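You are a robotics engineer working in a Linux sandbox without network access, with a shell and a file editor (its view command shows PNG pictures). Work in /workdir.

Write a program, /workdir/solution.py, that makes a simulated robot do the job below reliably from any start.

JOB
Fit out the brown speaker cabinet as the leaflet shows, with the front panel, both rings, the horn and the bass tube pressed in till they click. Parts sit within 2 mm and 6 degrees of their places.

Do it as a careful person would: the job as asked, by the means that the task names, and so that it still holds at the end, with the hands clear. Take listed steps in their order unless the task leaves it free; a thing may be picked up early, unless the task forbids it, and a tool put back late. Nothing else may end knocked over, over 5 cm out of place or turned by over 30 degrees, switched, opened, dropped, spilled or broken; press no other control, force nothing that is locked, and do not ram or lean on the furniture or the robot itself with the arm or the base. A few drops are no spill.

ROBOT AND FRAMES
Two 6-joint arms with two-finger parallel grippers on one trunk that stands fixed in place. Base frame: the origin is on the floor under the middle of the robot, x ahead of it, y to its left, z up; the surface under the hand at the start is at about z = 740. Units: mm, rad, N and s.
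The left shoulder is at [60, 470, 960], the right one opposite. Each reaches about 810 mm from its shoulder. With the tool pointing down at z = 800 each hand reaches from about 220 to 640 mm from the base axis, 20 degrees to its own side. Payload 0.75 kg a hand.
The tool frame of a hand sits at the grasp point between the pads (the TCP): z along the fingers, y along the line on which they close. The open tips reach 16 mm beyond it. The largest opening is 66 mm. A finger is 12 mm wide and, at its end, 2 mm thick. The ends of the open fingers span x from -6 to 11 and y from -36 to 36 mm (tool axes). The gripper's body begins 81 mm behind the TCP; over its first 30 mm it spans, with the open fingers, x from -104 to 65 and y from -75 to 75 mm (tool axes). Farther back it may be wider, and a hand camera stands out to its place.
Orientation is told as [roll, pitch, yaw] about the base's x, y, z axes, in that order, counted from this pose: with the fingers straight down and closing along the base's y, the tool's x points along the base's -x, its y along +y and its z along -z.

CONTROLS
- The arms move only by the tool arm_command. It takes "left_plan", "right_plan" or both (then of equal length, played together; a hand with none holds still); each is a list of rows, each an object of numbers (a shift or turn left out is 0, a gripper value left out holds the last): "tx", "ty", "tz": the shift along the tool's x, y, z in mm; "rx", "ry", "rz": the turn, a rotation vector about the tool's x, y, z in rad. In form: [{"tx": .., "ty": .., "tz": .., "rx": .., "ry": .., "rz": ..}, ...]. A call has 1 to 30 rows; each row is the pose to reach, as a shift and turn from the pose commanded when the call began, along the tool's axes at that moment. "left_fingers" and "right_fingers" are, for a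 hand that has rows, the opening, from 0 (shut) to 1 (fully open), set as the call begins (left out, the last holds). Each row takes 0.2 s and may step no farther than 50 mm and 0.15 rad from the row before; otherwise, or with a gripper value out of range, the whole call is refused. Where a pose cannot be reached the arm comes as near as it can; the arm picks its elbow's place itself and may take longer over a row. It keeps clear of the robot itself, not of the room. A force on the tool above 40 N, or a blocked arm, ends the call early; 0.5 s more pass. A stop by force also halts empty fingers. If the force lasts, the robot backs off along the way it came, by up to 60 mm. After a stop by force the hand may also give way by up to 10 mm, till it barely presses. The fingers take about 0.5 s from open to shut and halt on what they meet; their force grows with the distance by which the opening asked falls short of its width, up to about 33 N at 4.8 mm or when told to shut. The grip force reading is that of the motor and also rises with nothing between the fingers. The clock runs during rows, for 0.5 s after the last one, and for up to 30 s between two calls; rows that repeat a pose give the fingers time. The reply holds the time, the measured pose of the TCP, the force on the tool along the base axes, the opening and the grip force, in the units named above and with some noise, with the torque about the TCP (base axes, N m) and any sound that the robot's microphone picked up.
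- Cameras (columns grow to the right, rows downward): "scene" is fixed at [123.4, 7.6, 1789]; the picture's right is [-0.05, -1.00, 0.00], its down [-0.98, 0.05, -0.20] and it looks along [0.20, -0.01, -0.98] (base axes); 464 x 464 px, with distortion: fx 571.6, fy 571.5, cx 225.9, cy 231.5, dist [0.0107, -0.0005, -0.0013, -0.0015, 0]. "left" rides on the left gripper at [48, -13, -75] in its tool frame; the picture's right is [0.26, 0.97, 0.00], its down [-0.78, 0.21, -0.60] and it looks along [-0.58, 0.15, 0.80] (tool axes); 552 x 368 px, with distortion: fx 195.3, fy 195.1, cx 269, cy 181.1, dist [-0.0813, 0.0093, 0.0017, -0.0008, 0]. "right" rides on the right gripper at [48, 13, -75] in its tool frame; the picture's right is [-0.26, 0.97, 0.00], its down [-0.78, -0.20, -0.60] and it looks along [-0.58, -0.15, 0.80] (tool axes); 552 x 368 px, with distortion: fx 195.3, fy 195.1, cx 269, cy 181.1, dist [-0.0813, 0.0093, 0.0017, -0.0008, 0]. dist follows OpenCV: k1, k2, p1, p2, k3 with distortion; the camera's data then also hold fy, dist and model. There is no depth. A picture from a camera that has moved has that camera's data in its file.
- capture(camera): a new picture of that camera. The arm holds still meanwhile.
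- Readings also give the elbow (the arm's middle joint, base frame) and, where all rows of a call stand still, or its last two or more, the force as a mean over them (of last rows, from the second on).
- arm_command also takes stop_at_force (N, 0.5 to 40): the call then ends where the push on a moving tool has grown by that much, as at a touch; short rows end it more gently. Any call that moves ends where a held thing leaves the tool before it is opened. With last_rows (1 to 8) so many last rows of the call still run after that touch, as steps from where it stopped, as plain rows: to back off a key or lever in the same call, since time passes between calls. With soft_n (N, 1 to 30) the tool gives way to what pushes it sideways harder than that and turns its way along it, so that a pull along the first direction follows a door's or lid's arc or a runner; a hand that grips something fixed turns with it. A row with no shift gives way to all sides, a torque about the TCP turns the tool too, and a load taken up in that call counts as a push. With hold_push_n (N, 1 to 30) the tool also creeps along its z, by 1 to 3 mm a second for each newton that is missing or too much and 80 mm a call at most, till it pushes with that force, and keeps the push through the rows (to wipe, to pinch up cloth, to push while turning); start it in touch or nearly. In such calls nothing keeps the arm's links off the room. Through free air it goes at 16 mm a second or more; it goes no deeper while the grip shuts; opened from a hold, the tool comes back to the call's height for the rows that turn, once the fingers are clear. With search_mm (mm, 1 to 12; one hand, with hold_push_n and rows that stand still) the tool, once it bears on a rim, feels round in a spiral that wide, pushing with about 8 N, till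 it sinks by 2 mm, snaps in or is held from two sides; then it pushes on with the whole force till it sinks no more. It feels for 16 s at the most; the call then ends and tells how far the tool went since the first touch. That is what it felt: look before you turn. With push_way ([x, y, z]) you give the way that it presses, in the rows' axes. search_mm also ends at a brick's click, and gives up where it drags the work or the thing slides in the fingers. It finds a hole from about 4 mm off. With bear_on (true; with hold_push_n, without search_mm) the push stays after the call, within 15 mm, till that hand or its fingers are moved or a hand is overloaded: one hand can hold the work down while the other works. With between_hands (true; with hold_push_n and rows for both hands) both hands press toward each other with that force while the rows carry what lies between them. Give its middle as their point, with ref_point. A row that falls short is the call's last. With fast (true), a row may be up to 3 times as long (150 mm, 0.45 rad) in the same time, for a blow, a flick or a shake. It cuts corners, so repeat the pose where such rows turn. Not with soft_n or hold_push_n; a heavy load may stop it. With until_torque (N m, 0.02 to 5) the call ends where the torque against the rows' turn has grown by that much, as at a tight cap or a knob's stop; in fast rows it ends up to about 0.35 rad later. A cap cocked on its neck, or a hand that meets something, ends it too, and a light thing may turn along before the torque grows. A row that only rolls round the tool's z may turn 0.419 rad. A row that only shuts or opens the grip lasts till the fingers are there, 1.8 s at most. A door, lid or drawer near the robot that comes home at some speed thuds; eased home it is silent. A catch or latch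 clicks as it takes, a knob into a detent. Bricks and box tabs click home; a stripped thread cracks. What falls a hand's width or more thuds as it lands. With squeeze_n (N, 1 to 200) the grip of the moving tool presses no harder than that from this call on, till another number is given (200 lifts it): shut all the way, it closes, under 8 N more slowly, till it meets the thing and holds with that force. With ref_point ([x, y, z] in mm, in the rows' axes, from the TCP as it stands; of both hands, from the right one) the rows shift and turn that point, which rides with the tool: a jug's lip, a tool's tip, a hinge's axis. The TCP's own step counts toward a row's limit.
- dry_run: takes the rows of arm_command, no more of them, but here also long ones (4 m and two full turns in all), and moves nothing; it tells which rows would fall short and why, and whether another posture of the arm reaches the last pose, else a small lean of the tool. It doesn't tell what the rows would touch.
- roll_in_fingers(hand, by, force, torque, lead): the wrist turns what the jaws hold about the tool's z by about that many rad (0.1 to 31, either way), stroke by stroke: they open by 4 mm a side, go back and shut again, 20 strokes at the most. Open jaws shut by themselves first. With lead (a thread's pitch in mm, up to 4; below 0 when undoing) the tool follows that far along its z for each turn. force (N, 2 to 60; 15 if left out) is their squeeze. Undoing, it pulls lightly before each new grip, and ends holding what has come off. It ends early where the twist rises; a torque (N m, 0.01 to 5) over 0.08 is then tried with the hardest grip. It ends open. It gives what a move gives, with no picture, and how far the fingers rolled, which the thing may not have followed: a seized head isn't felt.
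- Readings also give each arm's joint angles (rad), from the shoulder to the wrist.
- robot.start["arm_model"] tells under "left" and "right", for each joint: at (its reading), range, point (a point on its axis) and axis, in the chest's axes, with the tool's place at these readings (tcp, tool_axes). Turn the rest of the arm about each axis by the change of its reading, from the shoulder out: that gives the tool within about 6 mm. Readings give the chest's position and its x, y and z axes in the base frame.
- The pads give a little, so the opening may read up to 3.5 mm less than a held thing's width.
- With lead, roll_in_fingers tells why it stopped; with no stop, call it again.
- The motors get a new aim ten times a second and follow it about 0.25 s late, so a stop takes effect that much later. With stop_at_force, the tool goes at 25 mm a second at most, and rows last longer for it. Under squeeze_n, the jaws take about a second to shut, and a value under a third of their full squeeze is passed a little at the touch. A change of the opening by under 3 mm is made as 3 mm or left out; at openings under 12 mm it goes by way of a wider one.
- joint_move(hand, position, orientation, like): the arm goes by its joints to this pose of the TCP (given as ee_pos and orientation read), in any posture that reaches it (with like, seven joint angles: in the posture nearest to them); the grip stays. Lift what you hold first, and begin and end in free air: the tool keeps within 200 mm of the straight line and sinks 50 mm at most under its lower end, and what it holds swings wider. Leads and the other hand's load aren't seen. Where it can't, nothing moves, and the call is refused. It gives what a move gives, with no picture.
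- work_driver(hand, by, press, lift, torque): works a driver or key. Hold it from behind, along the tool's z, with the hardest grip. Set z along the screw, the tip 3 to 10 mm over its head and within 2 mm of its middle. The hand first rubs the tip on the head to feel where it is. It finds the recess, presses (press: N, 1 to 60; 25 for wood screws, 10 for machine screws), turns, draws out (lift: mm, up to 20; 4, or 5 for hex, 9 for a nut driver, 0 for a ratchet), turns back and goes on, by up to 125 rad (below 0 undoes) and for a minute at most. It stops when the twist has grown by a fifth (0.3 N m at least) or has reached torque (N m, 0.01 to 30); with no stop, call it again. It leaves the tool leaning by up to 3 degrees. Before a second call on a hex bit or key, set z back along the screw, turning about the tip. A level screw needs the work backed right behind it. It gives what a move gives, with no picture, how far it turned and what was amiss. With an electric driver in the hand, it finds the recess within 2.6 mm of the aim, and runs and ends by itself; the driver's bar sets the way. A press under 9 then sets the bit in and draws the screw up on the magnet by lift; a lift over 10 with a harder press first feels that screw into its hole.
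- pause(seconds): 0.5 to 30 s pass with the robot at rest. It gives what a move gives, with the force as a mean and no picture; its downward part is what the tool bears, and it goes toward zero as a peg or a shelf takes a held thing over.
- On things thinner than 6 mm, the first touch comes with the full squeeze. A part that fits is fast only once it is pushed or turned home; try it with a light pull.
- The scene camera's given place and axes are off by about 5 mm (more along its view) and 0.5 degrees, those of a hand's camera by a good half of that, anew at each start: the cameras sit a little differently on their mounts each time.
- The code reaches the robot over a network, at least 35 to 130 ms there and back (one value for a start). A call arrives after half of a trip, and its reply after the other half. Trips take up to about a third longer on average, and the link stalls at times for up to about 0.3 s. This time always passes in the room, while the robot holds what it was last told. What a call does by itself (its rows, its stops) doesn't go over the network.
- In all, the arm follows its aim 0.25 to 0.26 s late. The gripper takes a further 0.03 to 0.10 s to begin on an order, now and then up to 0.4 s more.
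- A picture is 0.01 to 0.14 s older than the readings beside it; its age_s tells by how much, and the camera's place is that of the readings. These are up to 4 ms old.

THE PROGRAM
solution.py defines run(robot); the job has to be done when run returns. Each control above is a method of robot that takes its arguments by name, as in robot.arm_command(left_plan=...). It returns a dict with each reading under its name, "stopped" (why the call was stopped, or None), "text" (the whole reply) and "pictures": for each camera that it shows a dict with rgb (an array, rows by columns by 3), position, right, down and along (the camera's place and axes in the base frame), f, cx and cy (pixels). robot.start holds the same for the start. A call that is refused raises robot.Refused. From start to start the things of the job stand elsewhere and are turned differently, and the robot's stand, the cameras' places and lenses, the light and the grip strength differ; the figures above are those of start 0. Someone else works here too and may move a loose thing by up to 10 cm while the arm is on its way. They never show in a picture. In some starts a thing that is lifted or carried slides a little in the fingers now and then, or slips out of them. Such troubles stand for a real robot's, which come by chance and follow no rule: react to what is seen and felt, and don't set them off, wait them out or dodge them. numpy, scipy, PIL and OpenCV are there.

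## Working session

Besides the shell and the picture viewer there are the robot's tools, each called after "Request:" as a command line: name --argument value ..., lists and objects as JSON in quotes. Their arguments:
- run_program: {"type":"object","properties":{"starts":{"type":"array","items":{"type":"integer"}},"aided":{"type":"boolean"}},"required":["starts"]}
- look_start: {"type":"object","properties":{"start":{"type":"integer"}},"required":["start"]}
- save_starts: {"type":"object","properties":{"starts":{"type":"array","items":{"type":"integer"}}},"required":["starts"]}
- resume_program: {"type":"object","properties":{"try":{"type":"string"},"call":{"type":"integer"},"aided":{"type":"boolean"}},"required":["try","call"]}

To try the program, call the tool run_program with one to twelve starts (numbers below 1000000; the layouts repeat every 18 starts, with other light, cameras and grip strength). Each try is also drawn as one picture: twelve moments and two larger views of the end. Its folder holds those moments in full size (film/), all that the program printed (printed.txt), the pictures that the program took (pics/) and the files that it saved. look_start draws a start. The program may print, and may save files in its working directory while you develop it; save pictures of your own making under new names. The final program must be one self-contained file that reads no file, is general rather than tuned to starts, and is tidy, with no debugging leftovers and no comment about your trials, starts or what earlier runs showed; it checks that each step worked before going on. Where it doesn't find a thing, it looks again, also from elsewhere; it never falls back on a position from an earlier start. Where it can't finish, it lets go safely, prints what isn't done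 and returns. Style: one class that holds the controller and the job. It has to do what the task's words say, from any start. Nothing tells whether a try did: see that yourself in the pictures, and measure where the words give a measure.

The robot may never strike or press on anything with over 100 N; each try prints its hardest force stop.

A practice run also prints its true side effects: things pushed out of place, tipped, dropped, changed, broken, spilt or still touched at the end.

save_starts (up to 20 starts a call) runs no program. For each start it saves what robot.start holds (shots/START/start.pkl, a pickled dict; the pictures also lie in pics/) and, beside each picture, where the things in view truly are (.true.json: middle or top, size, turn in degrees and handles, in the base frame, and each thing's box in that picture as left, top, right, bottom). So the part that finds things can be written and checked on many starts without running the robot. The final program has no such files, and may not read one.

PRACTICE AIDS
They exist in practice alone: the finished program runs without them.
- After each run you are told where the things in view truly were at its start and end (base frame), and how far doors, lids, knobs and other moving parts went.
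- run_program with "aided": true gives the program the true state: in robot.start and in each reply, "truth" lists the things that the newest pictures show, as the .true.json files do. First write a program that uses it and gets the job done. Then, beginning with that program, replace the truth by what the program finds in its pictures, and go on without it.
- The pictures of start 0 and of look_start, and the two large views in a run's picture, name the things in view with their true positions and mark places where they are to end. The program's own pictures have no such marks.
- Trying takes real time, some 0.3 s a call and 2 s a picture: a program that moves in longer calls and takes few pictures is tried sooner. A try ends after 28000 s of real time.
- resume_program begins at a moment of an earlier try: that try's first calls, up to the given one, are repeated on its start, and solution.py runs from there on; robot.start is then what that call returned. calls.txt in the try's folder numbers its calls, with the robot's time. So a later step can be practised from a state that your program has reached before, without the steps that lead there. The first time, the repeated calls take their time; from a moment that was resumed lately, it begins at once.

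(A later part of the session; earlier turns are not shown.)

Request:
run_program --starts '[0]' --aided true

```text
start 0: the program ran to its end; ended at 51 s after 59 calls; force stops 0; side effects: none; picture: runs/003_start0/film.png
truly, at the start (base frame, mm): brown speaker cabinet middle [386.0, 9.0, 771.0], turned -84.0 degrees; green crossover board middle [288.0, 217.0, 751.0], turned -8.0 degrees; foam block middle [556.0, 309.0, 758.0], turned 2.0 degrees; cabinet brace middle [467.0, 205.0, 768.0], turned -94.0 degrees; cabinet brace middle [515.0, 202.0, 768.0], turned -94.0 degrees; woofer middle [290.0, -226.0, 756.0], turned -108.0 degrees; woofer middle [402.0, -222.0, 756.0], turned 99.0 degrees; tweeter middle [311.0, -343.0, 752.0], turned -127.0 degrees; grey front panel middle [386.0, -129.0, 748.0], turned -94.0 degrees; silver trim ring middle [305.0, 117.0, 745.0], turned -148.0 degrees; silver trim ring middle [397.0, 107.0, 745.0], turned -86.0 degrees; red tweeter horn middle [471.0, 109.0, 747.0], turned -95.0 degrees; black bass tube middle [380.0, 209.0, 754.0], turned 141.0 degrees; speaker leaflet middle [620.0, 26.0, 887.0], turned -93.0 degrees; black heat sink middle [375.0, 395.0, 758.0], turned -82.0 degrees; brace stand middle [491.0, 204.0, 748.0], turned -94.0 degrees
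truly, at the end (base frame, mm): brown speaker cabinet middle [386.0, 9.0, 771.0], turned -84.0 degrees; green crossover board middle [288.0, 217.0, 751.0], turned -8.0 degrees; foam block middle [556.0, 309.0, 758.0], turned 2.0 degrees; cabinet brace middle [467.0, 205.0, 768.0], turned -94.0 degrees; cabinet brace middle [515.0, 202.0, 768.0], turned -94.0 degrees; woofer middle [290.0, -226.0, 756.0], turned -108.0 degrees; woofer middle [402.0, -222.0, 756.0], turned 99.0 degrees; tweeter middle [311.0, -343.0, 752.0], turned -127.0 degrees; grey front panel middle [386.0, -129.0, 748.0], turned -94.0 degrees; silver trim ring middle [305.0, 117.0, 745.0], turned -148.0 degrees; silver trim ring middle [397.0, 107.0, 745.0], turned -86.0 degrees; red tweeter horn middle [471.0, 109.0, 747.0], turned -95.0 degrees; black bass tube middle [380.0, 209.0, 754.0], turned 141.0 degrees; black heat sink middle [375.0, 395.0, 758.0], turned -82.0 degrees; black keypad middle [418.0, -545.0, 783.0], turned -90.0 degrees; red fuse middle [310.0, 445.0, 756.0], turned -90.0 degrees
] None [] 0.89 15.2
right [ 465. -135.  880.] [0, -0.6, 0.0] -> [317.3, -258.6, 872.3] [0.003, -0.222, 0.002] [0.8, 0.4, 1.6] None [] 0.79 16.4
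right [ 440. -135. 1000.] [0, -0.6, 0.0] -> [333.2, -259.0, 982.7] [-0.014, -0.206, 0.009] [0.7, 0.0, -1.7] None [] 0.89 17.9
taken
right [400.   0. 950.] [0, 0, 0] -> [279.5, -127.5, 956.0] [-0.011, 0.375, -0.002] [-2.8, -3.8, 0.0] None [] 1.15 19.6
right [400.   0. 900.] [0, 0, 0] -> [264.2, -124.1, 914.0] [-0.005, 0.372, -0.005] [-0.9, 0.7, 1.4] None [] 0.87 20.6
right [340.   0. 860.] [0, 0, 0] -> [194.3, -125.3, 889.8] [-0.021, 0.382, 0.0] [1.3, 3.6, -0.6] None [] 0.95 21.9
right [400.   0. 860.] [0, 0, 0] -> [245.2, -125.0, 874.4] [-0.012, 0.38, -0.005] [-2.0, -2.1, 0.5] None [] 0.76 22.9
right [450.   0. 860.] [0, 0, 0] -> [292.8, -125.0, 855.3] [-0.012, 0.382, -0.005] [-2.3, -3.4, 1.1] None [] 0.81 23.9
right [400.   0. 900.] [0, 0, 1.0] -> [264.2, -123.4, 903.3] [0.316, 0.222, 1.026] [2.0, 3.3, -0.3] None [] 1.47 26.4
right [386.  20. 860.] [0, 0, 1.57] -> [237.8, -103.3, 881.5] [0.37, 0.007, 1.569] [0.6, 0.2, 1.3] None [] 1.25 28.0
right [ 386. -120.  830.] [0, 0, 1.57] -> [224.0, -241.8, 848.9] [0.384, 0.012, 1.574] [2.5, 2.1, -1.4] None [] 1.5 29.7
right [ 386. -120.  830.] [0, 0, 0] -> [222.7, -243.5, 849.7] [-0.002, 0.382, 0.014] [0.9, 1.6, -0.9] None [] 2.13 33.2
right [ 340. -230.  830.] [0, 0, 0] -> [183.0, -350.3, 869.2] [0.005, 0.379, 0.004] [2.2, 1.6, -0.8] None [] 1.41 34.6
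right [ 340. -330.  950.] [0, 0, 0] -> [222.9, -451.3, 974.4] [0.01, 0.392, 0.005] [-0.9, 1.2, -0.6] None [] 1.07 36.3
left [400. 200. 900.] [0, 0, 0] -> [399.1, 204.0, 900.2] [0.003, 0.007, 0.0] [-3.3, 2.7, -0.3] None [] 1.14 37.8
left [430. 200. 840.] [0, 0, 0] -> [426.7, 200.8, 841.6] [0.003, 0.007, 0.0] [-3.4, 2.0, 0.4] None [] 0.65 38.9
left [470. 220. 850.] [0, 0, -1.2] -> [468.3, 218.3, 851.1] [-0.002, 0.004, -1.194] [-3.4, 1.6, 0.3] None [] 1.56 41.5
left [370. 210. 820.] [0, 0, 0] -> [372.7, 210.8, 815.4] [0.007, 0.009, -0.003] [2.8, -2.0, -2.0] None [] 2.08 44.2
left [290. 210. 820.] [0, 0, 0] -> [292.7, 210.6, 817.5] [0.007, 0.002, -0.002] [2.6, -2.7, -1.1] None [] 0.82 45.5
left [310. 120. 820.] [0, 0, 0] -> [310.6, 123.2, 821.9] [0.004, -0.004, -0.003] [-2.1, 3.1, 0.8] None [] 0.81 46.8
left [450. 120. 820.] [0, 0, 0] -> [449.2, 123.0, 820.8] [0.005, 0.0, 0.002] [-4.1, 2.6, 0.2] None [] 1.0 48.2
left [ 330.  300. 1020.] [0, 0, 0] -> [332.3, 297.3, 1017.1] [0.0, -0.002, -0.004] [2.2, -2.1, 0.8] None [] 1.85 50.6
```

```bash
cd /workdir; ls runs/003_start0 runs/003_start0/pics | head -30; head -60 runs/003_start0/printed.txt; head -20 runs/003_start0/calls.txt
```

```text
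runs/003_start0:
calls.txt
film
film.png
pics
printed.txt
solution.py

runs/003_start0/pics:
000_left.json
000_left.png
000_right.json
000_right.png
000_scene.json
000_scene.png
003_right.json
003_right.png
005_right.json
005_right.png
008_right.json
008_right.png
011_right.json
011_right.png
013_right.json
013_right.png
016_right.json
016_right.png
019_right.json
019_right.png
021_right.json
['Refused', 'start']
left [ 330.  300. 1020.] [0, 0, 0] -> [330.8, 298.2, 1018.8] [0.002, 0.006, 0.0] [2.0, -1.0, 0.4] None [] 0.75 1.2
clock: 1.2
left_ee_pos: [330.8, 298.2, 1018.8]
left_orientation: [0.002, 0.006, 0.0]
left_ft_force: [2.0, -1.0, 0.4]
left_ft_torque: [-0.02, 0.02, 0.02]
left_width: 66.0
left_gripper_force: 0.1
left_joint angles: [0.565, -0.113, 0.0, 1.838, 0.002, 1.422, 0.564]
left_elbow: [82.1, 455.9, 1264.9]
right_ee_pos: [344.0, -71.5, 964.4]
right_orientation: [-0.019, 0.016, 0.007]
right_ft_force: [-0.8, -2.5, -0.8]
right_ft_torque: [0.03, -0.02, -0.01]
right_width: 66.0
right_gripper_force: 0.1
right_joint angles: [0.951, 0.499, 0.0, 1.175, 0.002, 1.494, 0.942]
right_elbow: [174.1, -309.9, 1195.0]
left joints allow a turn about the tool's z of: [3.491, -2.443]
chest position: [-0.1, 0.0, 960.0]
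chest axes: [[1.0, 0.0, 0.0], [0.0, 1.0, 0.0], [0.0, 0.0, 1.0]]
right [ 500.  125. 1030.] [0, -0.6, 0.0] -> [403.7, 2.1, 990.2] [-0.012, -0.214, 0.002] [-1.0, -2.8, 0.2] None [] 1.06 2.7
right [480. 125. 950.] [0, -0.6, 0.0] -> [354.0, 1.9, 913.1] [-0.031, -0.206, 0.014] [2.5, 5.4, -1.0] None [] 0.78 4.0
right [465. 125. 880.] [0, -0.6, 0.0] -> [315.8, 0.7, 856.2] [-0.031, -0.21, 0.012] [2.2, 6.2, -1.7] None [] 0.7 5.2
right [ 440.  125. 1000.] [0, -0.6, 0.0] -> [334.4, 1.7, 977.8] [-0.026, -0.213, 0.01] [-1.1, -1.0, -1.3] None [] 0.82 6.8
right [ 500.   -5. 1030.] [0, -0.6, 0.0] -> [403.7, -126.2, 986.2] [-0.017, -0.208, 0.003] [3.0, 5.2, 1.1] None [] 1.32 8.4
right [480.  -5. 950.] [0, -0.6, 0.0] -> [356.1, -127.4, 921.0] [-0.017, -0.206, 0.009] [3.6, 3.6, -0.5] None [] 0.92 9.6
right [465.  -5. 880.] [0, -0.6, 0.0] -> [316.5, -128.3, 870.6] [-0.002, -0.22, 0.002] [1.2, 1.1, 1.0] None [] 0.67 10.9
right [ 440.   -5. 1000.] [0, -0.6, 0.0] -> [332.9, -128.1, 979.4] [-0.024, -0.207, 0.009] [0.1, 0.5, -1.5] None [] 0.82 12.3
right [ 500. -135. 1030.] [0, -0.6, 0.0] -> [404.1, -256.3, 990.0] [-0.009, -0.206, 0.004] [2.8, 2.6, 1.0] None [] 1.14 13.9
right [ 480. -135.  950.] [0, -0.6, 0.0] -> [355.8, -257.8, 924.6] [-0.007, -0.208, 0.005] [3.1, 1.7, -0.5] None [] 0.89 15.2
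right [ 465. -135.  880.] [0, -0.6, 0.0] -> [317.3, -258.6, 872.3] [0.003, -0.222, 0.002] [0.8, 0.4, 1.6] None [] 0.79 16.4
right [ 440. -135. 1000.] [0, -0.6, 0.0] -> [333.2, -259.0, 982.7] [-0.014, -0.206, 0.009] [0.7, 0.0, -1.7] None [] 0.89 17.9
taken
right [400.   0. 950.] [0, 0, 0] -> [279.5, -127.5, 956.0] [-0.011, 0.375, -0.002] [-2.8, -3.8, 0.0] None [] 1.15 19.6
right [400.   0. 900.] [0, 0, 0] -> [264.2, -124.1, 914.0] [-0.005, 0.372, -0.005] [-0.9, 0.7, 1.4] None [] 0.87 20.6
right [340.   0. 860.] [0, 0, 0] -> [194.3, -125.3, 889.8] [-0.021, 0.382, 0.0] [1.3, 3.6, -0.6] None [] 0.95 21.9
right [400.   0. 860.] [0, 0, 0] -> [245.2, -125.0, 874.4] [-0.012, 0.38, -0.005] [-2.0, -2.1, 0.5] None [] 0.76 22.9
right [450.   0. 860.] [0, 0, 0] -> [292.8, -125.0, 855.3] [-0.012, 0.382, -0.005] [-2.3, -3.4, 1.1] None [] 0.81 23.9
right [400.   0. 900.] [0, 0, 1.0] -> [264.2, -123.4, 903.3] [0.316, 0.222, 1.026] [2.0, 3.3, -0.3] None [] 1.47 26.4
right [386.  20. 860.] [0, 0, 1.57] -> [237.8, -103.3, 881.5] [0.37, 0.007, 1.569] [0.6, 0.2, 1.3] None [] 1.25 28.0
right [ 386. -120.  830.] [0, 0, 1.57] -> [224.0, -241.8, 848.9] [0.384, 0.012, 1.574] [2.5, 2.1, -1.4] None [] 1.5 29.7
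right [ 386. -120.  830.] [0, 0, 0] -> [222.7, -243.5, 849.7] [-0.002, 0.382, 0.014] [0.9, 1.6, -0.9] None [] 2.13 33.2
right [ 340. -230.  830.] [0, 0, 0] -> [183.0, -350.3, 869.2] [0.005, 0.379, 0.004] [2.2, 1.6, -0.8] None [] 1.41 34.6
right [ 340. -330.  950.] [0, 0, 0] -> [222.9, -451.3, 974.4] [0.01, 0.392, 0.005] [-0.9, 1.2, -0.6] None [] 1.07 36.3
left [400. 200. 900.] [0, 0, 0] -> [399.1, 204.0, 900.2] [0.003, 0.007, 0.0] [-3.3, 2.7, -0.3] None [] 1.14 37.8
left [430. 200. 840.] [0, 0, 0] -> [426.7, 200.8, 841.6] [0.003, 0.007, 0.0] [-3.4, 2.0, 0.4] None [] 0.65 38.9
left [470. 220. 850.] [0, 0, -1.2] -> [468.3, 218.3, 851.1] [-0.002, 0.004, -1.194] [-3.4, 1.6, 0.3] None [] 1.56 41.5
left [370. 210. 820.] [0, 0, 0] -> [372.7, 210.8, 815.4] [0.007, 0.009, -0.003] [2.8, -2.0, -2.0] None [] 2.08 44.2
left [290. 210. 820.] [0, 0, 0] -> [292.7, 210.6, 817.5] [0.007, 0.002, -0.002] [2.6, -2.7, -1.1] None [] 0.82 45.5
left [310. 120. 820.] [0, 0, 0] -> [310.6, 123.2, 821.9] [0.004, -0.004, -0.003] [-2.1, 3.1, 0.8] None [] 0.81 46.8
left [450. 120. 820.] [0, 0, 0] -> [449.2, 123.0, 820.8] [0.005, 0.0, 0.002] [-4.1, 2.6, 0.2] None [] 1.0 48.2
left [ 330.  300. 1020.] [0, 0, 0] -> [332.3, 297.3, 1017.1] [0.0, -0.002, -0.004] [2.2, -2.1, 0.8] None [] 1.85 50.6
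1 1.2 s arm_command
2 2.7 s arm_command
3 2.7 s capture
4 4.0 s arm_command
5 4.1 s capture
6 5.2 s arm_command
7 5.4 s capture
8 6.8 s arm_command
9 8.4 s arm_command
10 8.4 s capture
11 9.6 s arm_command
12 9.7 s capture
13 10.9 s arm_command
14 10.9 s capture
15 12.3 s arm_command
16 13.9 s arm_command
17 14.0 s capture
18 15.2 s arm_command
19 15.2 s capture
20 16.4 s arm_command
```

View /workdir/runs/003_start0/film.png

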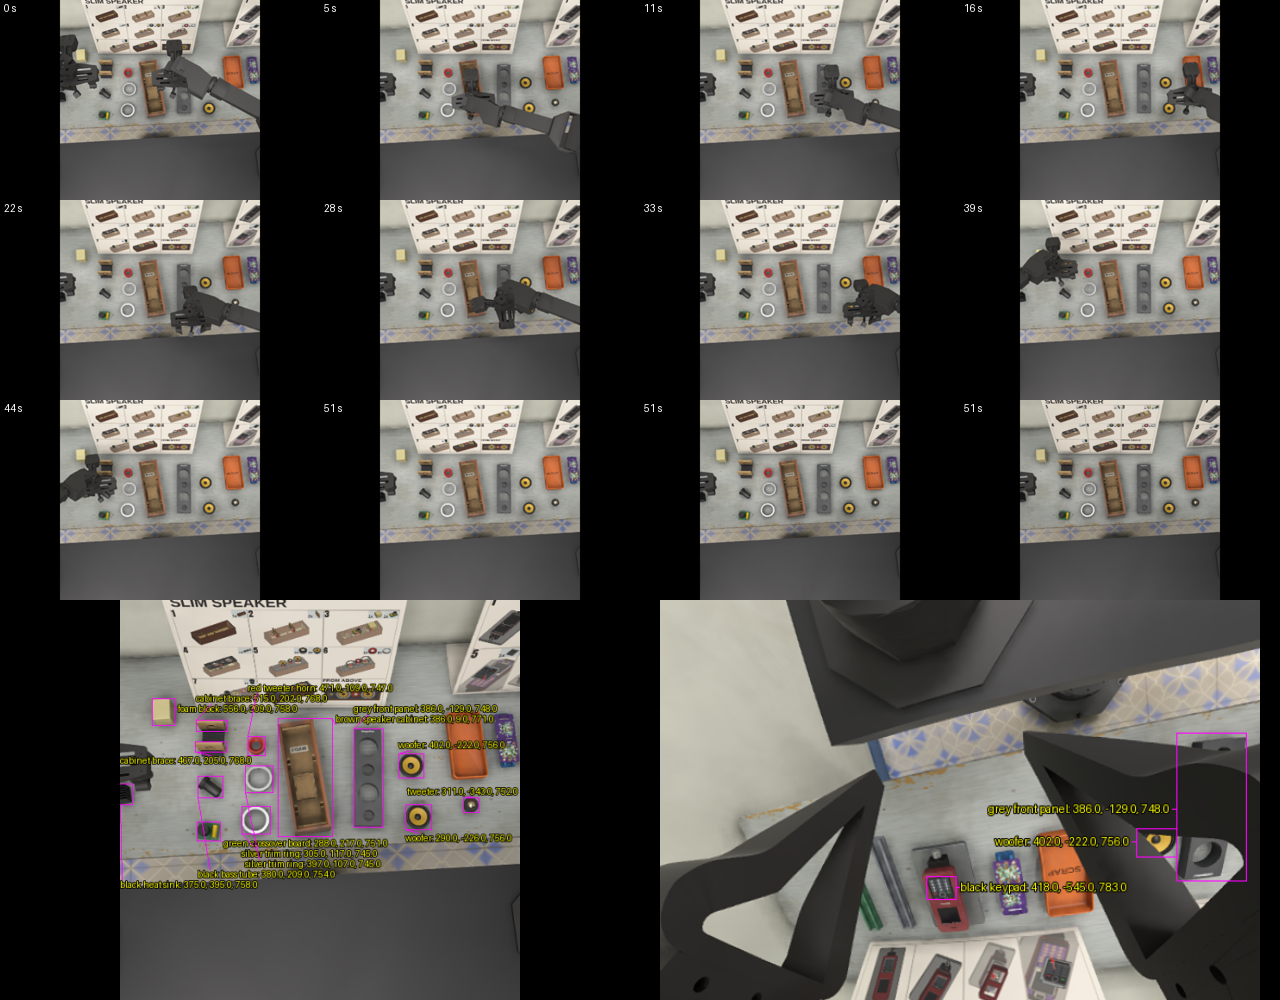

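View /workdir/tmp/a.png

```text
The path /workdir/tmp/a.png does not exist. Please provide a valid path.
```

```bash
cd /workdir/runs/003_start0/pics; python3 ../../../tmp/m.py ../../../tmp/a.png 3 1 003_right.png 005_right.png 008_right.png 05*_left.png 06[0-4]_left.png 016_right.png 021_right.png
```

```text
(no output)
```

View /workdir/tmp/a.png

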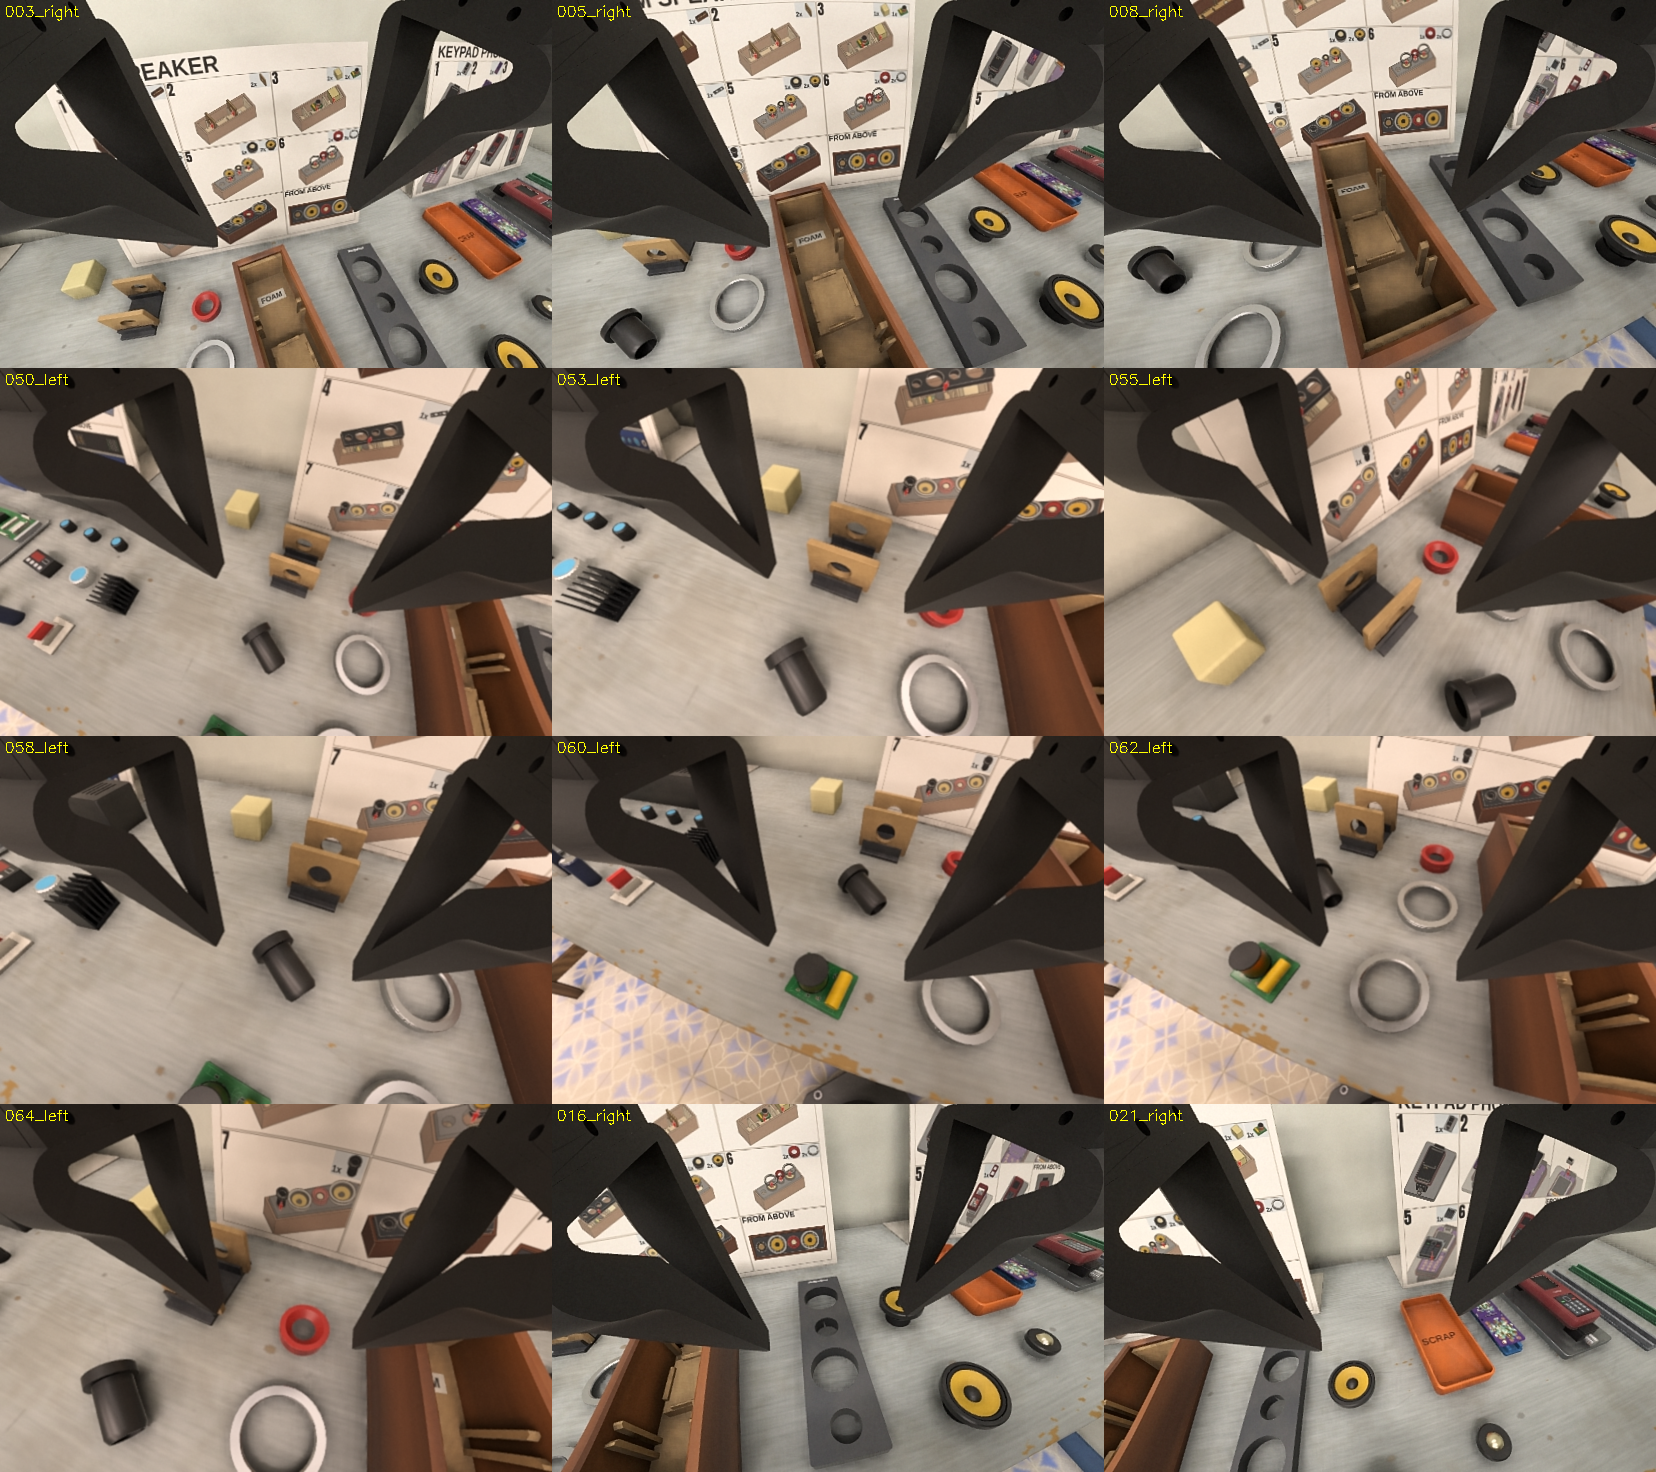

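```bash
cd /workdir; python3 - <<'E'
import pickle,cv2,numpy as np
np.set_printoptions(precision=3,suppress=True,linewidth=200)
from scipy.spatial.transform import Rotation as Rot
R0=np.diag([-1.,1,-1])
for i in range(18):
    s=pickle.load(open(f'shots/{i}/start.pkl','rb'))
    out=[]
    for c in ['scene','left','right']:
        p=s['pictures'][c]
        g=cv2.cvtColor(p['rgb'],cv2.COLOR_RGB2GRAY).astype(np.float32)
        a=np.hypot(cv2.Sobel(g,5,1,0),cv2.Sobel(g,5,0,1)); gb=cv2.GaussianBlur(g,(0,0),2); b=np.hypot(cv2.Sobel(gb,5,1,0),cv2.Sobel(gb,5,0,1))
        out.append(f"{c} sh{np.percentile(a,99.5)/np.percentile(b,99.5):.2f} f{p['f']} c{p['cx']},{p['cy']}")
    print(i,out,s['pictures']['scene']['position'],s['chest position'])
    for c in ['left','right']:
        p=s['pictures'][c];R=Rot.from_euler('xyz',s[c+'_orientation']).as_matrix()@R0
        if i<6: print('    ',c,R.T@(p['position']-s[c+'_ee_pos']),R.T@p['right'],R.T@p['along'],p['dist'],p['rgb'].shape,s['arm_model'][c]['point'][1])
E
```

```text
0 ['scene sh3.48 f571.6 c225.9,231.5', 'left sh2.28 f195.3 c269.0,181.1', 'right sh2.53 f195.3 c269.0,181.1'] [ 123.4    7.6 1789. ] [-0.1, 0.0, 960.0]
     left [ 48.386 -11.989 -75.485] [ 0.257  0.967 -0.001] [-0.578  0.154  0.801] [-0.081  0.009  0.002 -0.001  0.   ] (368, 552, 3) [60.0, 470.0, 0.0]
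     right [ 47.945  13.386 -74.689] [-0.256  0.967 -0.001] [-0.578 -0.152  0.802] [-0.081  0.009  0.002 -0.001  0.   ] (368, 552, 3) [60.0, -470.0, 0.0]
1 ['scene sh2.41 f604.2 c225.9,231.5', 'left sh2.71 f195.3 c269.0,181.1', 'right sh2.45 f195.3 c269.0,181.1'] [  75.3 -177.5 1692.8] [0.1, 0.1, 960.0]
     left [ 47.835 -12.158 -75.203] [0.257 0.966 0.   ] [-0.577  0.153  0.802] [-0.081  0.009  0.002 -0.001  0.   ] (368, 552, 3) [60.0, 470.0, 0.0]
     right [ 47.782  12.794 -74.537] [-0.255  0.967  0.   ] [-0.578 -0.152  0.802] [-0.081  0.009  0.002 -0.001  0.   ] (368, 552, 3) [60.0, -470.0, 0.0]
2 ['scene sh3.23 f479.0 c225.9,231.5', 'left sh1.88 f195.3 c269.0,181.1', 'right sh2.57 f195.3 c269.0,181.1'] [  99.2 -200.6 1742.8] [0.1, 0.0, 959.9]
     left [ 48.596 -13.139 -75.176] [0.256 0.967 0.001] [-0.576  0.152  0.803] [-0.081  0.009  0.002 -0.001  0.   ] (368, 552, 3) [60.0, 470.0, 0.0]
     right [ 48.878  12.504 -74.358] [-0.255  0.967  0.001] [-0.576 -0.152  0.803] [-0.081  0.009  0.002 -0.001  0.   ] (368, 552, 3) [60.0, -470.0, 0.0]
3 ['scene sh2.60 f632.4 c225.9,231.5', 'left sh2.27 f195.3 c269.0,181.1', 'right sh1.99 f195.3 c269.0,181.1'] [  -0.8 -312.2 2041.6] [0.0, -0.1, 960.0]
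     left [ 47.5   -12.982 -75.36 ] [ 0.257  0.967 -0.002] [-0.577  0.155  0.802] [-0.081  0.009  0.002 -0.001  0.   ] (368, 552, 3) [60.0, 470.0, 0.0]
     right [ 47.934  12.388 -74.823] [-0.256  0.967 -0.002] [-0.577 -0.151  0.803] [-0.081  0.009  0.002 -0.001  0.   ] (368, 552, 3) [60.0, -470.0, 0.0]
4 ['scene sh3.30 f602.6 c225.9,231.5', 'left sh2.63 f195.3 c269.0,181.1', 'right sh2.25 f195.3 c269.0,181.1'] [  83.  -316.3 1713.3] [0.0, 0.1, 960.1]
     left [ 48.887 -13.106 -75.586] [0.256 0.967 0.   ] [-0.576  0.152  0.803] [-0.081  0.009  0.002 -0.001  0.   ] (368, 552, 3) [60.0, 470.0, 0.0]
     right [ 48.943  12.726 -74.396] [-0.257  0.966  0.   ] [-0.577 -0.154  0.803] [-0.081  0.009  0.002 -0.001  0.   ] (368, 552, 3) [60.0, -470.0, 0.0]
5 ['scene sh3.26 f527.3 c225.9,231.5', 'left sh2.89 f195.3 c269.0,181.1', 'right sh1.89 f195.3 c269.0,181.1'] [ 235.1 -191.5 1739.9] [-0.0, -0.0, 960.0]
     left [ 48.418 -11.989 -75.305] [0.255 0.967 0.   ] [-0.576  0.152  0.803] [-0.081  0.009  0.002 -0.001  0.   ] (368, 552, 3) [60.0, 470.0, 0.0]
     right [ 48.304  13.298 -74.625] [-0.257  0.966  0.001] [-0.577 -0.154  0.802] [-0.081  0.009  0.002 -0.001  0.   ] (368, 552, 3) [60.0, -470.0, 0.0]
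6 ['scene sh2.61 f537.7 c225.9,231.5', 'left sh2.54 f195.3 c269.0,181.1', 'right sh2.52 f195.3 c269.0,181.1'] [ 239.7 -153.1 1754.1] [-0.0, 0.2, 960.0]
7 ['scene sh2.55 f516.1 c225.9,231.5', 'left sh2.07 f195.3 c269.0,181.1', 'right sh2.35 f195.3 c269.0,181.1'] [ 195.2 -263.7 1713.8] [-0.0, -0.1, 960.0]
8 ['scene sh2.69 f632.4 c225.9,231.5', 'left sh2.13 f195.3 c269.0,181.1', 'right sh2.35 f195.3 c269.0,181.1'] [ -27.7 -286.9 2084.9] [0.2, 0.1, 959.9]
9 ['scene sh3.23 f534.9 c225.9,231.5', 'left sh2.18 f195.3 c269.0,181.1', 'right sh2.10 f195.3 c269.0,181.1'] [ 173.5 -100.6 1745.4] [0.1, 0.0, 959.8]
10 ['scene sh2.82 f564.6 c225.9,231.5', 'left sh2.43 f195.3 c269.0,181.1', 'right sh2.67 f195.3 c269.0,181.1'] [   1.3  -89.1 1791.4] [0.0, 0.1, 960.1]
11 ['scene sh2.70 f561.3 c225.9,231.5', 'left sh2.38 f195.3 c269.0,181.1', 'right sh2.21 f195.3 c269.0,181.1'] [ 166.7   74.5 1758.9] [0.0, -0.0, 960.0]
12 ['scene sh2.92 f632.4 c225.9,231.5', 'left sh2.17 f195.3 c269.0,181.1', 'right sh2.08 f195.3 c269.0,181.1'] [  26.9 -121.2 2095.9] [-0.2, -0.0, 960.0]
13 ['scene sh2.49 f632.4 c225.9,231.5', 'left sh2.78 f195.3 c269.0,181.1', 'right sh2.28 f195.3 c269.0,181.1'] [  61.3 -267.5 2043.2] [-0.0, 0.1, 959.9]
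14 ['scene sh2.80 f632.4 c225.9,231.5', 'left sh2.16 f195.3 c269.0,181.1', 'right sh2.23 f195.3 c269.0,181.1'] [  17.  -342.2 2066.1] [0.0, 0.0, 960.2]
15 ['scene sh2.78 f513.9 c225.9,231.5', 'left sh2.52 f195.3 c269.0,181.1', 'right sh2.36 f195.3 c269.0,181.1'] [ 171.4 -300.4 1764.2] [-0.0, 0.1, 960.0]
16 ['scene sh3.06 f514.0 c225.9,231.5', 'left sh2.28 f195.3 c269.0,181.1', 'right sh2.38 f195.3 c269.0,181.1'] [ 208.9 -154.1 1788.4] [0.0, -0.0, 960.0]
17 ['scene sh2.68 f573.7 c225.9,231.5', 'left sh2.62 f195.3 c269.0,181.1', 'right sh2.34 f195.3 c269.0,181.1'] [ 108.  -100.8 1755.8] [0.0, -0.2, 959.9]
```

```bash
mkdir -p /workdir/dev; cd /workdir; cat > dev/lib0.py <<'E'
import time, pickle, numpy as np
from scipy.spatial.transform import Rotation as Rot
np.set_printoptions(precision=3,suppress=True,linewidth=200)
R0=np.diag([-1.,1,-1])
def RR(o): return Rot.from_euler('xyz',o).as_matrix()@R0
def OO(R): return Rot.from_matrix(R@R0).as_euler('xyz')
def rv(v): return Rot.from_rotvec(v).as_matrix()
def unit(v): v=np.asarray(v,float); return v/np.linalg.norm(v)
SH={'left':np.array([60,470,960.]),'right':np.array([60,-470,960.])}
def reach(h,p,R): return np.linalg.norm(np.asarray(p)-200*R[:,2]-SH[h])
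class A:
    def __init__(s,robot):
        s.r=robot; s.last=robot.start; s.log=[]
        s.cmd={h:s.meas(h) for h in('left','right')}
        s.cam={}
        for h in s.cmd:
            c=robot.start['pictures'].get(h)
            if c is None: continue
            p,R=s.meas(h)
            s.cam[h]=(R.T@(c['position']-p),R.T@np.c_[c['right'],c['down'],c['along']])
    def meas(s,h): return np.array(s.last[h+'_ee_pos']),RR(s.last[h+'_orientation'])
    def go(s,h,p,R,step=35,hold=0,**kw):
        if np.shape(R)==(3,): R=RR(R)
        p0,Ra=s.cmd[h]; p=np.array(p,float)
        if reach(h,p,R)>598: print('UNREACH',h,p,reach(h,p,R)); return None
        d=Ra.T@(p-p0); w=Rot.from_matrix(Ra.T@R).as_rotvec()
        n=int(max(1,np.ceil(np.linalg.norm(d)/step),np.ceil(np.linalg.norm(w)/0.12)))
        rows=[dict(zip(('tx','ty','tz','rx','ry','rz'),map(float,np.r_[d,w]*min(1,(k+1)/n)))) for k in range(n+hold)]
        s.last=r=s.r.arm_command(**{h+'_plan':rows},**kw)
        s.cmd[h]=(p,R)
        pm,Rm=s.meas(h)
        extra=[l for l in r['text'].split('\n') if not l.startswith(('left_','right_','chest','clock','left joints','right joints'))]
        print(f"{r['clock']:6.1f}",h,p,'err',pm-p,np.degrees(Rot.from_matrix(Rm@R.T).as_rotvec()),'F',r[h+'_ft_force'],'w',r[h+'_width'],r['stopped'],extra or '')
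        if np.linalg.norm(pm-p)>20 or r['stopped']: s.cmd[h]=(pm,Rm); print('  resync')
        return r
    def cap(s,h):
        r=s.r.capture(camera=h); s.log.append((h,r,dict(s.last))); return r
    def lookpose(s,h,target,cpos):
        """tool pose with the camera at cpos looking at target, as upright as may be"""
        t,C=s.cam[h]; a=unit(np.array(target,float)-cpos); best=None
        R=Rot.align_vectors([a],[C[:,2]])[0].as_matrix()
        for k in np.linspace(-np.pi,np.pi,73):
            Q=rv(a*k)@R; p=cpos-Q@t
            c=Q[2,2]+max(0,reach(h,p,Q)-590)*0.05
            if best is None or c<best[0]: best=(c,p,Q)
        return best[1:]
    def look(s,h,target,cpos):
        p,R=s.lookpose(h,target,np.array(cpos,float))
        if s.go(h,p,R) is not None: s.cap(h)
    def save(s): pickle.dump(s.log,open('log.pkl','wb'))
E
cat > solution.py <<'E'
import sys; sys.path.insert(0,'/workdir/dev')
from lib0 import *
def run(robot):
    a=A(robot)
    a.go('left',[300,350,1020],[0,0,0])
    a.go('right',[350,-250,1020],[0,0,0])
    # leaflet centre (604,-49,887), leaning back
    n=unit([-0.92,0,0.39]); u=unit([0.39,0,0.92]); c=np.array([604,-49,887.])
    for v,ys in ((70,(-135,0,135)),(-15,(135,0,-135)),(-100,(-135,0,135))):
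        for y in ys:
            t=c+u*v+[0,y,0]
            dirn=unit(n+[0,-0.15-0.15*(y>0),0.5*(v<-50)])
            a.look('right',t,t+dirn*140)
    a.go('right',[350,-250,1020],[0,0,0])
    cab=np.array([404,-158,775.])
    for off,cp in (((0,0,0),(-120,0,170)),((-60,0,0),(-130,0,140)),((0,0,0),(-70,0,140)),((60,0,0),(-10,0,140)),((0,0,0),(-30,-90,150)),((-50,0,0),(-60,-70,130)),((50,0,0),(40,-70,130))):
        a.look('right',cab+off,cab+cp)
    for tgt,cps in (((390,-273,750),((-80,0,150),(-20,-90,130))),((414,-375,760),((-70,0,100),(-120,0,60))),((582,-308,755),((-70,0,100),(-120,0,60)))):
        for cp in cps:
            a.go('right',a.cmd['right'][0]*[1,1,0]+[0,0,850],a.cmd['right'][1])
            a.look('right',tgt,np.array(tgt)+cp)
    a.go('right',[350,-250,900],[0,0,0])
    for tgt,cps in (((329,-50,745),((-60,-30,100),)),((497,-71,747),((-80,-50,110),)),((485,40,770),((-90,-60,110),))):
        for cp in cps:
            a.go('right',a.cmd['right'][0]*[1,1,0]+[0,0,870],a.cmd['right'][1])
            a.look('right',tgt,np.array(tgt)+cp)
    a.go('right',[350,-250,950],[0,0,0]); a.go('right',[300,-450,950],[0,0,0])
    a.go('left',[330,200,900],[0,0,0])
    for tgt,cps in (((326,110,750),((-50,0,110),(-110,0,70),(0,110,70))),((403,51,760),((-60,30,110),)),((488,127,755),((-60,0,100),(0,110,70))),((485,40,770),((-100,50,100),(-10,110,100)))):
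        for cp in cps:
            a.go('left',a.cmd['left'][0]*[1,1,0]+[0,0,850],a.cmd['left'][1])
            a.look('left',tgt,np.array(tgt)+cp)
    a.go('left',[300,350,1020],[0,0,0]); a.cap('scene')
    a.save()
E
```

```text
(no output)
```

Request:
run_program --starts '[1]' --aided true

```text
start 1: the program ran to its end; ended at 105 s after 92 calls; force stops 0; side effects: none; picture: runs/004_start1/film.png
truly, at the start (base frame, mm): brown speaker cabinet middle [404.0, -158.0, 771.0], turned -94.0 degrees; green crossover board middle [326.0, 110.0, 751.0], turned -36.0 degrees; foam block middle [403.0, 51.0, 758.0], turned -66.0 degrees; cabinet brace middle [461.0, 40.0, 768.0], turned -90.0 degrees; cabinet brace middle [509.0, 40.0, 768.0], turned -90.0 degrees; woofer middle [320.0, -409.0, 756.0], turned 57.0 degrees; woofer middle [414.0, -375.0, 756.0], turned 90.0 degrees; tweeter middle [582.0, -308.0, 752.0], turned -97.0 degrees; grey front panel middle [390.0, -273.0, 748.0], turned -87.0 degrees; silver trim ring middle [329.0, -50.0, 745.0], turned -95.0 degrees; silver trim ring middle [414.0, -40.0, 745.0], turned -84.0 degrees; red tweeter horn middle [497.0, -71.0, 747.0], turned -87.0 degrees; black bass tube middle [488.0, 127.0, 754.0], turned 176.0 degrees; speaker leaflet middle [604.0, -49.0, 887.0], turned -90.0 degrees; orange scrap tray middle [445.0, -500.0, 751.0], turned -90.0 degrees; brace stand middle [485.0, 40.0, 748.0], turned -90.0 degrees
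truly, at the end (base frame, mm): brown speaker cabinet middle [439.0, -166.0, 771.0], turned -112.0 degrees; green crossover board middle [326.0, 110.0, 751.0], turned -36.0 degrees; foam block middle [401.0, 51.0, 758.0], turned -70.0 degrees; cabinet brace middle [440.0, 23.0, 768.0], turned -92.0 degrees; cabinet brace middle [489.0, 22.0, 768.0], turned -92.0 degrees; woofer middle [320.0, -409.0, 756.0], turned 57.0 degrees; woofer middle [414.0, -375.0, 756.0], turned 90.0 degrees; tweeter middle [582.0, -308.0, 752.0], turned -97.0 degrees; grey front panel middle [390.0, -273.0, 748.0], turned -88.0 degrees; silver trim ring middle [339.0, -16.0, 745.0], turned -87.0 degrees; silver trim ring middle [416.0, -37.0, 745.0], turned -82.0 degrees; red tweeter horn middle [497.0, -71.0, 747.0], turned -86.0 degrees; black bass tube middle [488.0, 127.0, 754.0], turned 176.0 degrees; orange scrap tray middle [445.0, -500.0, 751.0], turned -90.0 degrees; corroded phone board middle [456.0, -590.0, 755.0], turned -90.0 degrees; black heat sink middle [375.0, 245.0, 758.0], turned -82.0 degrees
119] F [-0.1, 0.3, -2.2] w 65.9 None 
  resync
  66.3 right [443.92   13.332 812.93 ] err [ 3.28  -0.532 18.57 ] [ 0.945 -1.118 -0.006] F [-3.7, -6.5, 0.0] w 65.9 None 
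  68.8 right [ 350. -250.  950.] err [2.8 4.1 7.2] [ 1.779 -1.199  0.305] F [3.2, 2.7, 0.5] w 65.9 None 
  70.6 right [ 300. -450.  950.] err [2.9 3.  1.5] [ 2.288 -1.495 -0.257] F [2.4, 0.4, -0.4] w 65.9 None 
  72.4 left [330. 200. 900.] err [-3.3  2.6  2.3] [-0.23   0.63   0.116] F [-2.3, 2.7, 0.5] w 65.9 None 
  73.4 left [330. 200. 850.] err [ 2.  -2.2  6.1] [-0.802 -0.117  0.286] F [-0.2, -0.1, 2.0] w 65.9 None 
  74.8 left [308.372 109.386 776.076] err [0.428 1.514 3.524] [-0.042 -0.141  0.506] F [-3.6, 3.2, 0.5] w 65.9 None 
  76.2 left [308.372 109.386 850.   ] err [-1.972  2.414 -8.7  ] [0.863 0.93  0.144] F [0.6, -0.2, -0.8] w 65.9 None 
  77.8 left [288.933 109.433 767.35 ] err [ 4.567 -5.533  6.45 ] [-0.83  -0.126  0.615] F [0.2, -0.7, 1.5] w 65.9 None 
  79.1 left [288.933 109.433 850.   ] err [ 0.567  4.867 -7.9  ] [0.714 0.228 0.215] F [-0.5, 0.4, -1.4] w 65.9 None 
  82.5 left [325.42  147.066 767.351] err [-3.32  -1.466  3.349] [-0.291  0.091 -0.148] F [-2.1, 1.4, 1.8] w 65.9 None 
  83.9 left [325.42  147.066 850.   ] err [-5.52   1.134 -6.7  ] [ 0.338  0.866 -0.543] F [0.0, 0.8, -2.2] w 65.9 None 
  86.5 left [380.647  61.838 790.583] err [0.753 3.362 1.217] [-0.171  0.129  0.003] F [-3.3, 4.1, 1.1] w 65.9 None 
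  87.6 left [380.647  61.838 850.   ] err [ -0.547   4.562 -14.   ] [ 1.017  1.135 -0.128] F [0.6, 0.1, -2.4] w 65.9 None 
  89.0 left [469.673 126.616 775.284] err [-1.773  1.384 -0.084] [-0.298  0.62  -0.472] F [-4.0, 5.1, 1.1] w 65.9 None 
  90.4 left [469.673 126.616 850.   ] err [ -4.173   2.684 -15.9  ] [0.508 1.578 0.105] F [-0.8, -0.8, -2.7] w 65.9 None 
  93.8 left [487.42  164.066 772.351] err [ 0.28  -5.666  5.949] [-0.695 -0.298  0.034] F [1.3, -0.7, 1.1] w 65.9 None 
  95.1 left [487.42  164.066 850.   ] err [ -8.62   -0.866 -13.6  ] [ 0.101  1.541 -0.251] F [-0.9, -0.6, -2.6] w 65.9 None 
  97.7 left [441.455  61.087 806.217] err [-1.555  1.813  1.783] [-0.076  0.245 -0.202] F [-3.5, 3.9, 0.9] w 65.9 None 
  98.9 left [441.455  61.087 850.   ] err [ -3.155   4.513 -14.2  ] [1.231 1.16  0.275] F [-0.6, 0.5, -2.8] w 65.9 None 
 101.5 left [480.332  87.2   805.818] err [-3.332 -1.5    1.382] [-0.3    0.355  0.107] F [-4.5, 3.9, 0.2] w 65.9 None 
 105.2 left [ 300.  350. 1020.] err [ 2.4 -1.  -1.6] [-1.089  0.005 -0.573] F [2.6, -1.4, 0.7] w 65.9 None
```

```bash
cd /workdir/runs/004_start1; head -42 printed.txt | cut -c1-260; ls pics/*.png | tr '\n' ' '; cd pics; python3 ../../../tmp/m.py ../../../tmp/a.png 3 1 $(ls 0*_right.png | sed -n 2,10p)
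```

```text
   2.4 left [ 300.  350. 1020.] err [ 1.3 -1.9 -0.5] [-0.574  0.4    0.174] F [2.9, -1.2, 1.0] w 65.9 None 
   3.6 right [ 350. -250. 1020.] err [ 2.6  0.  -1. ] [-0.114 -0.115  0.172] F [3.1, 2.5, 0.7] w 65.9 None 
   5.8 right [ 583.345 -191.904  966.529] err [-4.145 -0.596 -1.529] [-0.088  0.781 -0.254] F [-5.7, -1.5, -0.9] w 65.9 None 
   7.3 right [583.197 -55.652 966.66 ] err [-0.797 -2.448 -3.86 ] [-0.696 -0.067  0.331] F [-6.9, -5.5, -2.0] w 65.9 None 
   9.9 right [584.69   75.691 969.078] err [ 1.11  -4.291 -4.978] [-1.156  0.467  0.194] F [-6.3, -4.4, 0.3] w 65.9 None 
  11.4 right [551.185  74.495 889.121] err [ 3.515 -2.995 -0.221] [-0.341  0.161 -0.214] F [-4.4, -4.2, -0.8] w 65.9 None 
  13.6 right [550.171 -56.904 888.27 ] err [ -0.771   1.104 -13.17 ] [-0.456  0.863 -0.423] F [5.7, 4.7, -0.7] w 65.9 None 
  15.1 right [ 550.171 -191.904  888.27 ] err [ 2.829  0.904 -8.37 ] [-0.728  0.738 -0.649] F [4.3, 3.0, -0.6] w 65.9 None 
  16.6 right [ 525.493 -190.508  826.405] err [-1.693  1.508  1.595] [-0.033 -0.042  0.393] F [-5.5, -3.0, -0.6] w 65.9 None 
  18.3 right [525.398 -54.668 826.449] err [-0.498 -2.132 -0.149] [-0.829  0.     0.541] F [-6.6, -4.3, 0.0] w 65.9 None 
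  20.6 right [526.994  78.406 827.971] err [ 6.206 -5.506  2.329] [-0.767 -0.364  0.02 ] F [-4.1, -5.4, 3.0] w 65.7 None 
  23.8 right [ 350. -250. 1020.] err [ 3.2  4.3 -0.8] [ 0.172 -0.    -0.286] F [2.9, 2.4, 1.1] w 65.9 None 
  25.6 right [ 331.552 -158.281  869.228] err [ 1.248 -3.419  1.372] [-0.596 -0.233 -0.625] F [-2.9, -3.4, -0.1] w 65.9 None 
  26.7 right [ 309.609 -158.219  832.935] err [3.191 3.419 3.865] [ 0.055 -0.999  0.168] F [-0.4, 0.1, 0.7] w 65.9 None 
  27.8 right [ 369.609 -158.219  832.935] err [-1.509 -0.281  1.965] [-0.226 -0.184 -0.222] F [-3.3, -2.4, 0.3] w 65.9 None 
  29.0 right [ 429.609 -158.219  832.935] err [-1.709 -0.181  1.165] [-0.339  0.023 -0.326] F [-3.2, -2.8, 0.0] w 65.9 None 
  31.9 right [ 387.925 -206.637  846.912] err [ 2.975 -0.963 -3.812] [-0.445  0.331 -0.7  ] F [3.6, 2.5, -1.7] w 65.9 None 
  33.0 right [ 349.838 -190.013  824.219] err [5.262 1.313 3.781] [ 0.127 -0.53  -0.882] F [0.6, 1.2, 1.0] w 65.9 None 
  34.4 right [ 449.838 -190.013  824.219] err [-0.538 -0.187  2.881] [-0.269 -0.188 -0.309] F [-3.5, -3.4, 1.0] w 65.9 None 
  35.3 right [ 449.838 -190.013  850.   ] err [ -1.838  -2.087 -10.5  ] [-1.412  0.839 -0.263] F [0.0, -0.1, -0.5] w 65.9 None 
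  38.6 right [ 347.756 -273.242  818.901] err [ 1.744  2.442 -1.801] [-0.37  -0.061  1.061] F [3.4, 1.0, -0.6] w 65.9 None 
  39.5 right [ 347.756 -273.242  850.   ] err [-3.356 -1.158 -5.9  ] [-0.382  0.829  0.513] F [0.4, 0.1, -2.7] w 65.9 None 
  42.5 right [ 380.44  -316.443  804.329] err [3.46  4.643 4.671] [ 0.44  -0.933 -0.035] F [2.2, 0.4, 1.9] w 65.9 None 
  43.7 right [ 380.44  -316.443  850.   ] err [-3.64   0.543 -5.7  ] [-0.394  0.539  0.167] F [-0.3, -0.8, -1.7] w 65.9 None 
  46.7 right [ 391.247 -375.033  784.037] err [4.053 3.633 4.763] [ 0.528 -0.622  0.733] F [-0.2, 0.3, 2.1] w 65.9 None 
  47.8 right [ 391.247 -375.033  850.   ] err [-2.447  1.433 -6.5  ] [-0.028  0.953  0.676] F [-1.0, 0.2, -2.5] w 65.9 None 
  49.7 right [ 371.724 -375.077  775.71 ] err [ 9.776  1.577 17.59 ] [ 0.374  3.392 -0.353] F [1.3, 0.2, 0.8] w 65.9 None ["right hand out of reach, approached as far as the arm can: row 5 (row 5: the arm can't take that pose from this posture; short by 12.0 m
  resync
  51.0 right [ 381.5 -373.5  850. ] err [ -8.   -3.  -11.8] [-0.469  1.418 -0.101] F [-0.4, -0.3, -2.1] w 65.9 None 
  52.9 right [ 559.247 -308.033  779.037] err [-9.447  2.733 -8.537] [-0.111  0.815  0.393] F [-3.9, -0.1, 0.7] w 65.9 None 
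  54.2 right [ 559.247 -308.033  850.   ] err [-11.147   2.633 -23.8  ] [-0.376  2.402  0.616] F [0.0, -0.2, -2.7] w 65.9 None 
  resync
  55.8 right [ 539.724 -308.077  770.71 ] err [ 7.476 -4.123  9.59 ] [-0.117 -0.469 -0.913] F [3.0, 1.3, -2.1] w 65.9 None 
  58.0 right [ 350. -250.  900.] err [ 6.8 -3.4  9.6] [-0.113 -1.891  0.113] F [2.8, 1.6, -0.3] w 65.9 None 
  58.8 right [ 350. -250.  870.] err [ 7.2 -1.6 17.7] [ 0.632 -2.291  0.127] F [1.2, 0.1, 1.8] w 65.9 None 
  60.8 right [309.988 -59.716 768.116] err [12.612 -8.084 14.184] [-0.475 -2.166 -1.169] F [-2.3, -4.9, 2.7] w 65.9 None 
  resync
  62.1 right [322.6 -67.8 870. ] err [ -1.6  -0.5 -17.6] [-1.112  0.787  0.241] F [-0.2, 0.1, -1.7] w 65.9 None 
  63.7 right [463.3   -92.309 786.037] err [-14.3    33.309  11.563] [ 1.924 -1.183  3.453] F [-2.4, 1.7, 1.1] w 65.9 None 
  resync
  65.0 right [449. -59. 870.] err [  8.4 -24.6 -34.4] [-3.212  2.768 -2.119] F [-0.1, 0.3, -2.2] w 65.9 None 
  resync
pics/000_left.png pics/000_right.png pics/000_scene.png pics/005_right.png pics/007_right.png pics/009_right.png pics/012_right.png pics/014_right.png pics/016_right.png pics/019_right.png pics/021_right.png pics/023_right.png pics/027_right.png pics/029_right.png pics/031_right.png pics/034_right.png pics/036_right.png pics/038_right.png pics/041_right.png pics/044_right.png pics/048_right.png pics/052_right.png pics/055_right.png pics/059_right.png pics/062_right.png pics/067_right.png pics/071_right.png pics/074_right.png pics/082_left.png pics/085_left.png pics/089_left.png pics/092_left.png pics/096_left.png pics/100_left.png pics/103_left.png pics/107_left.png pics/110_scene.png 
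```

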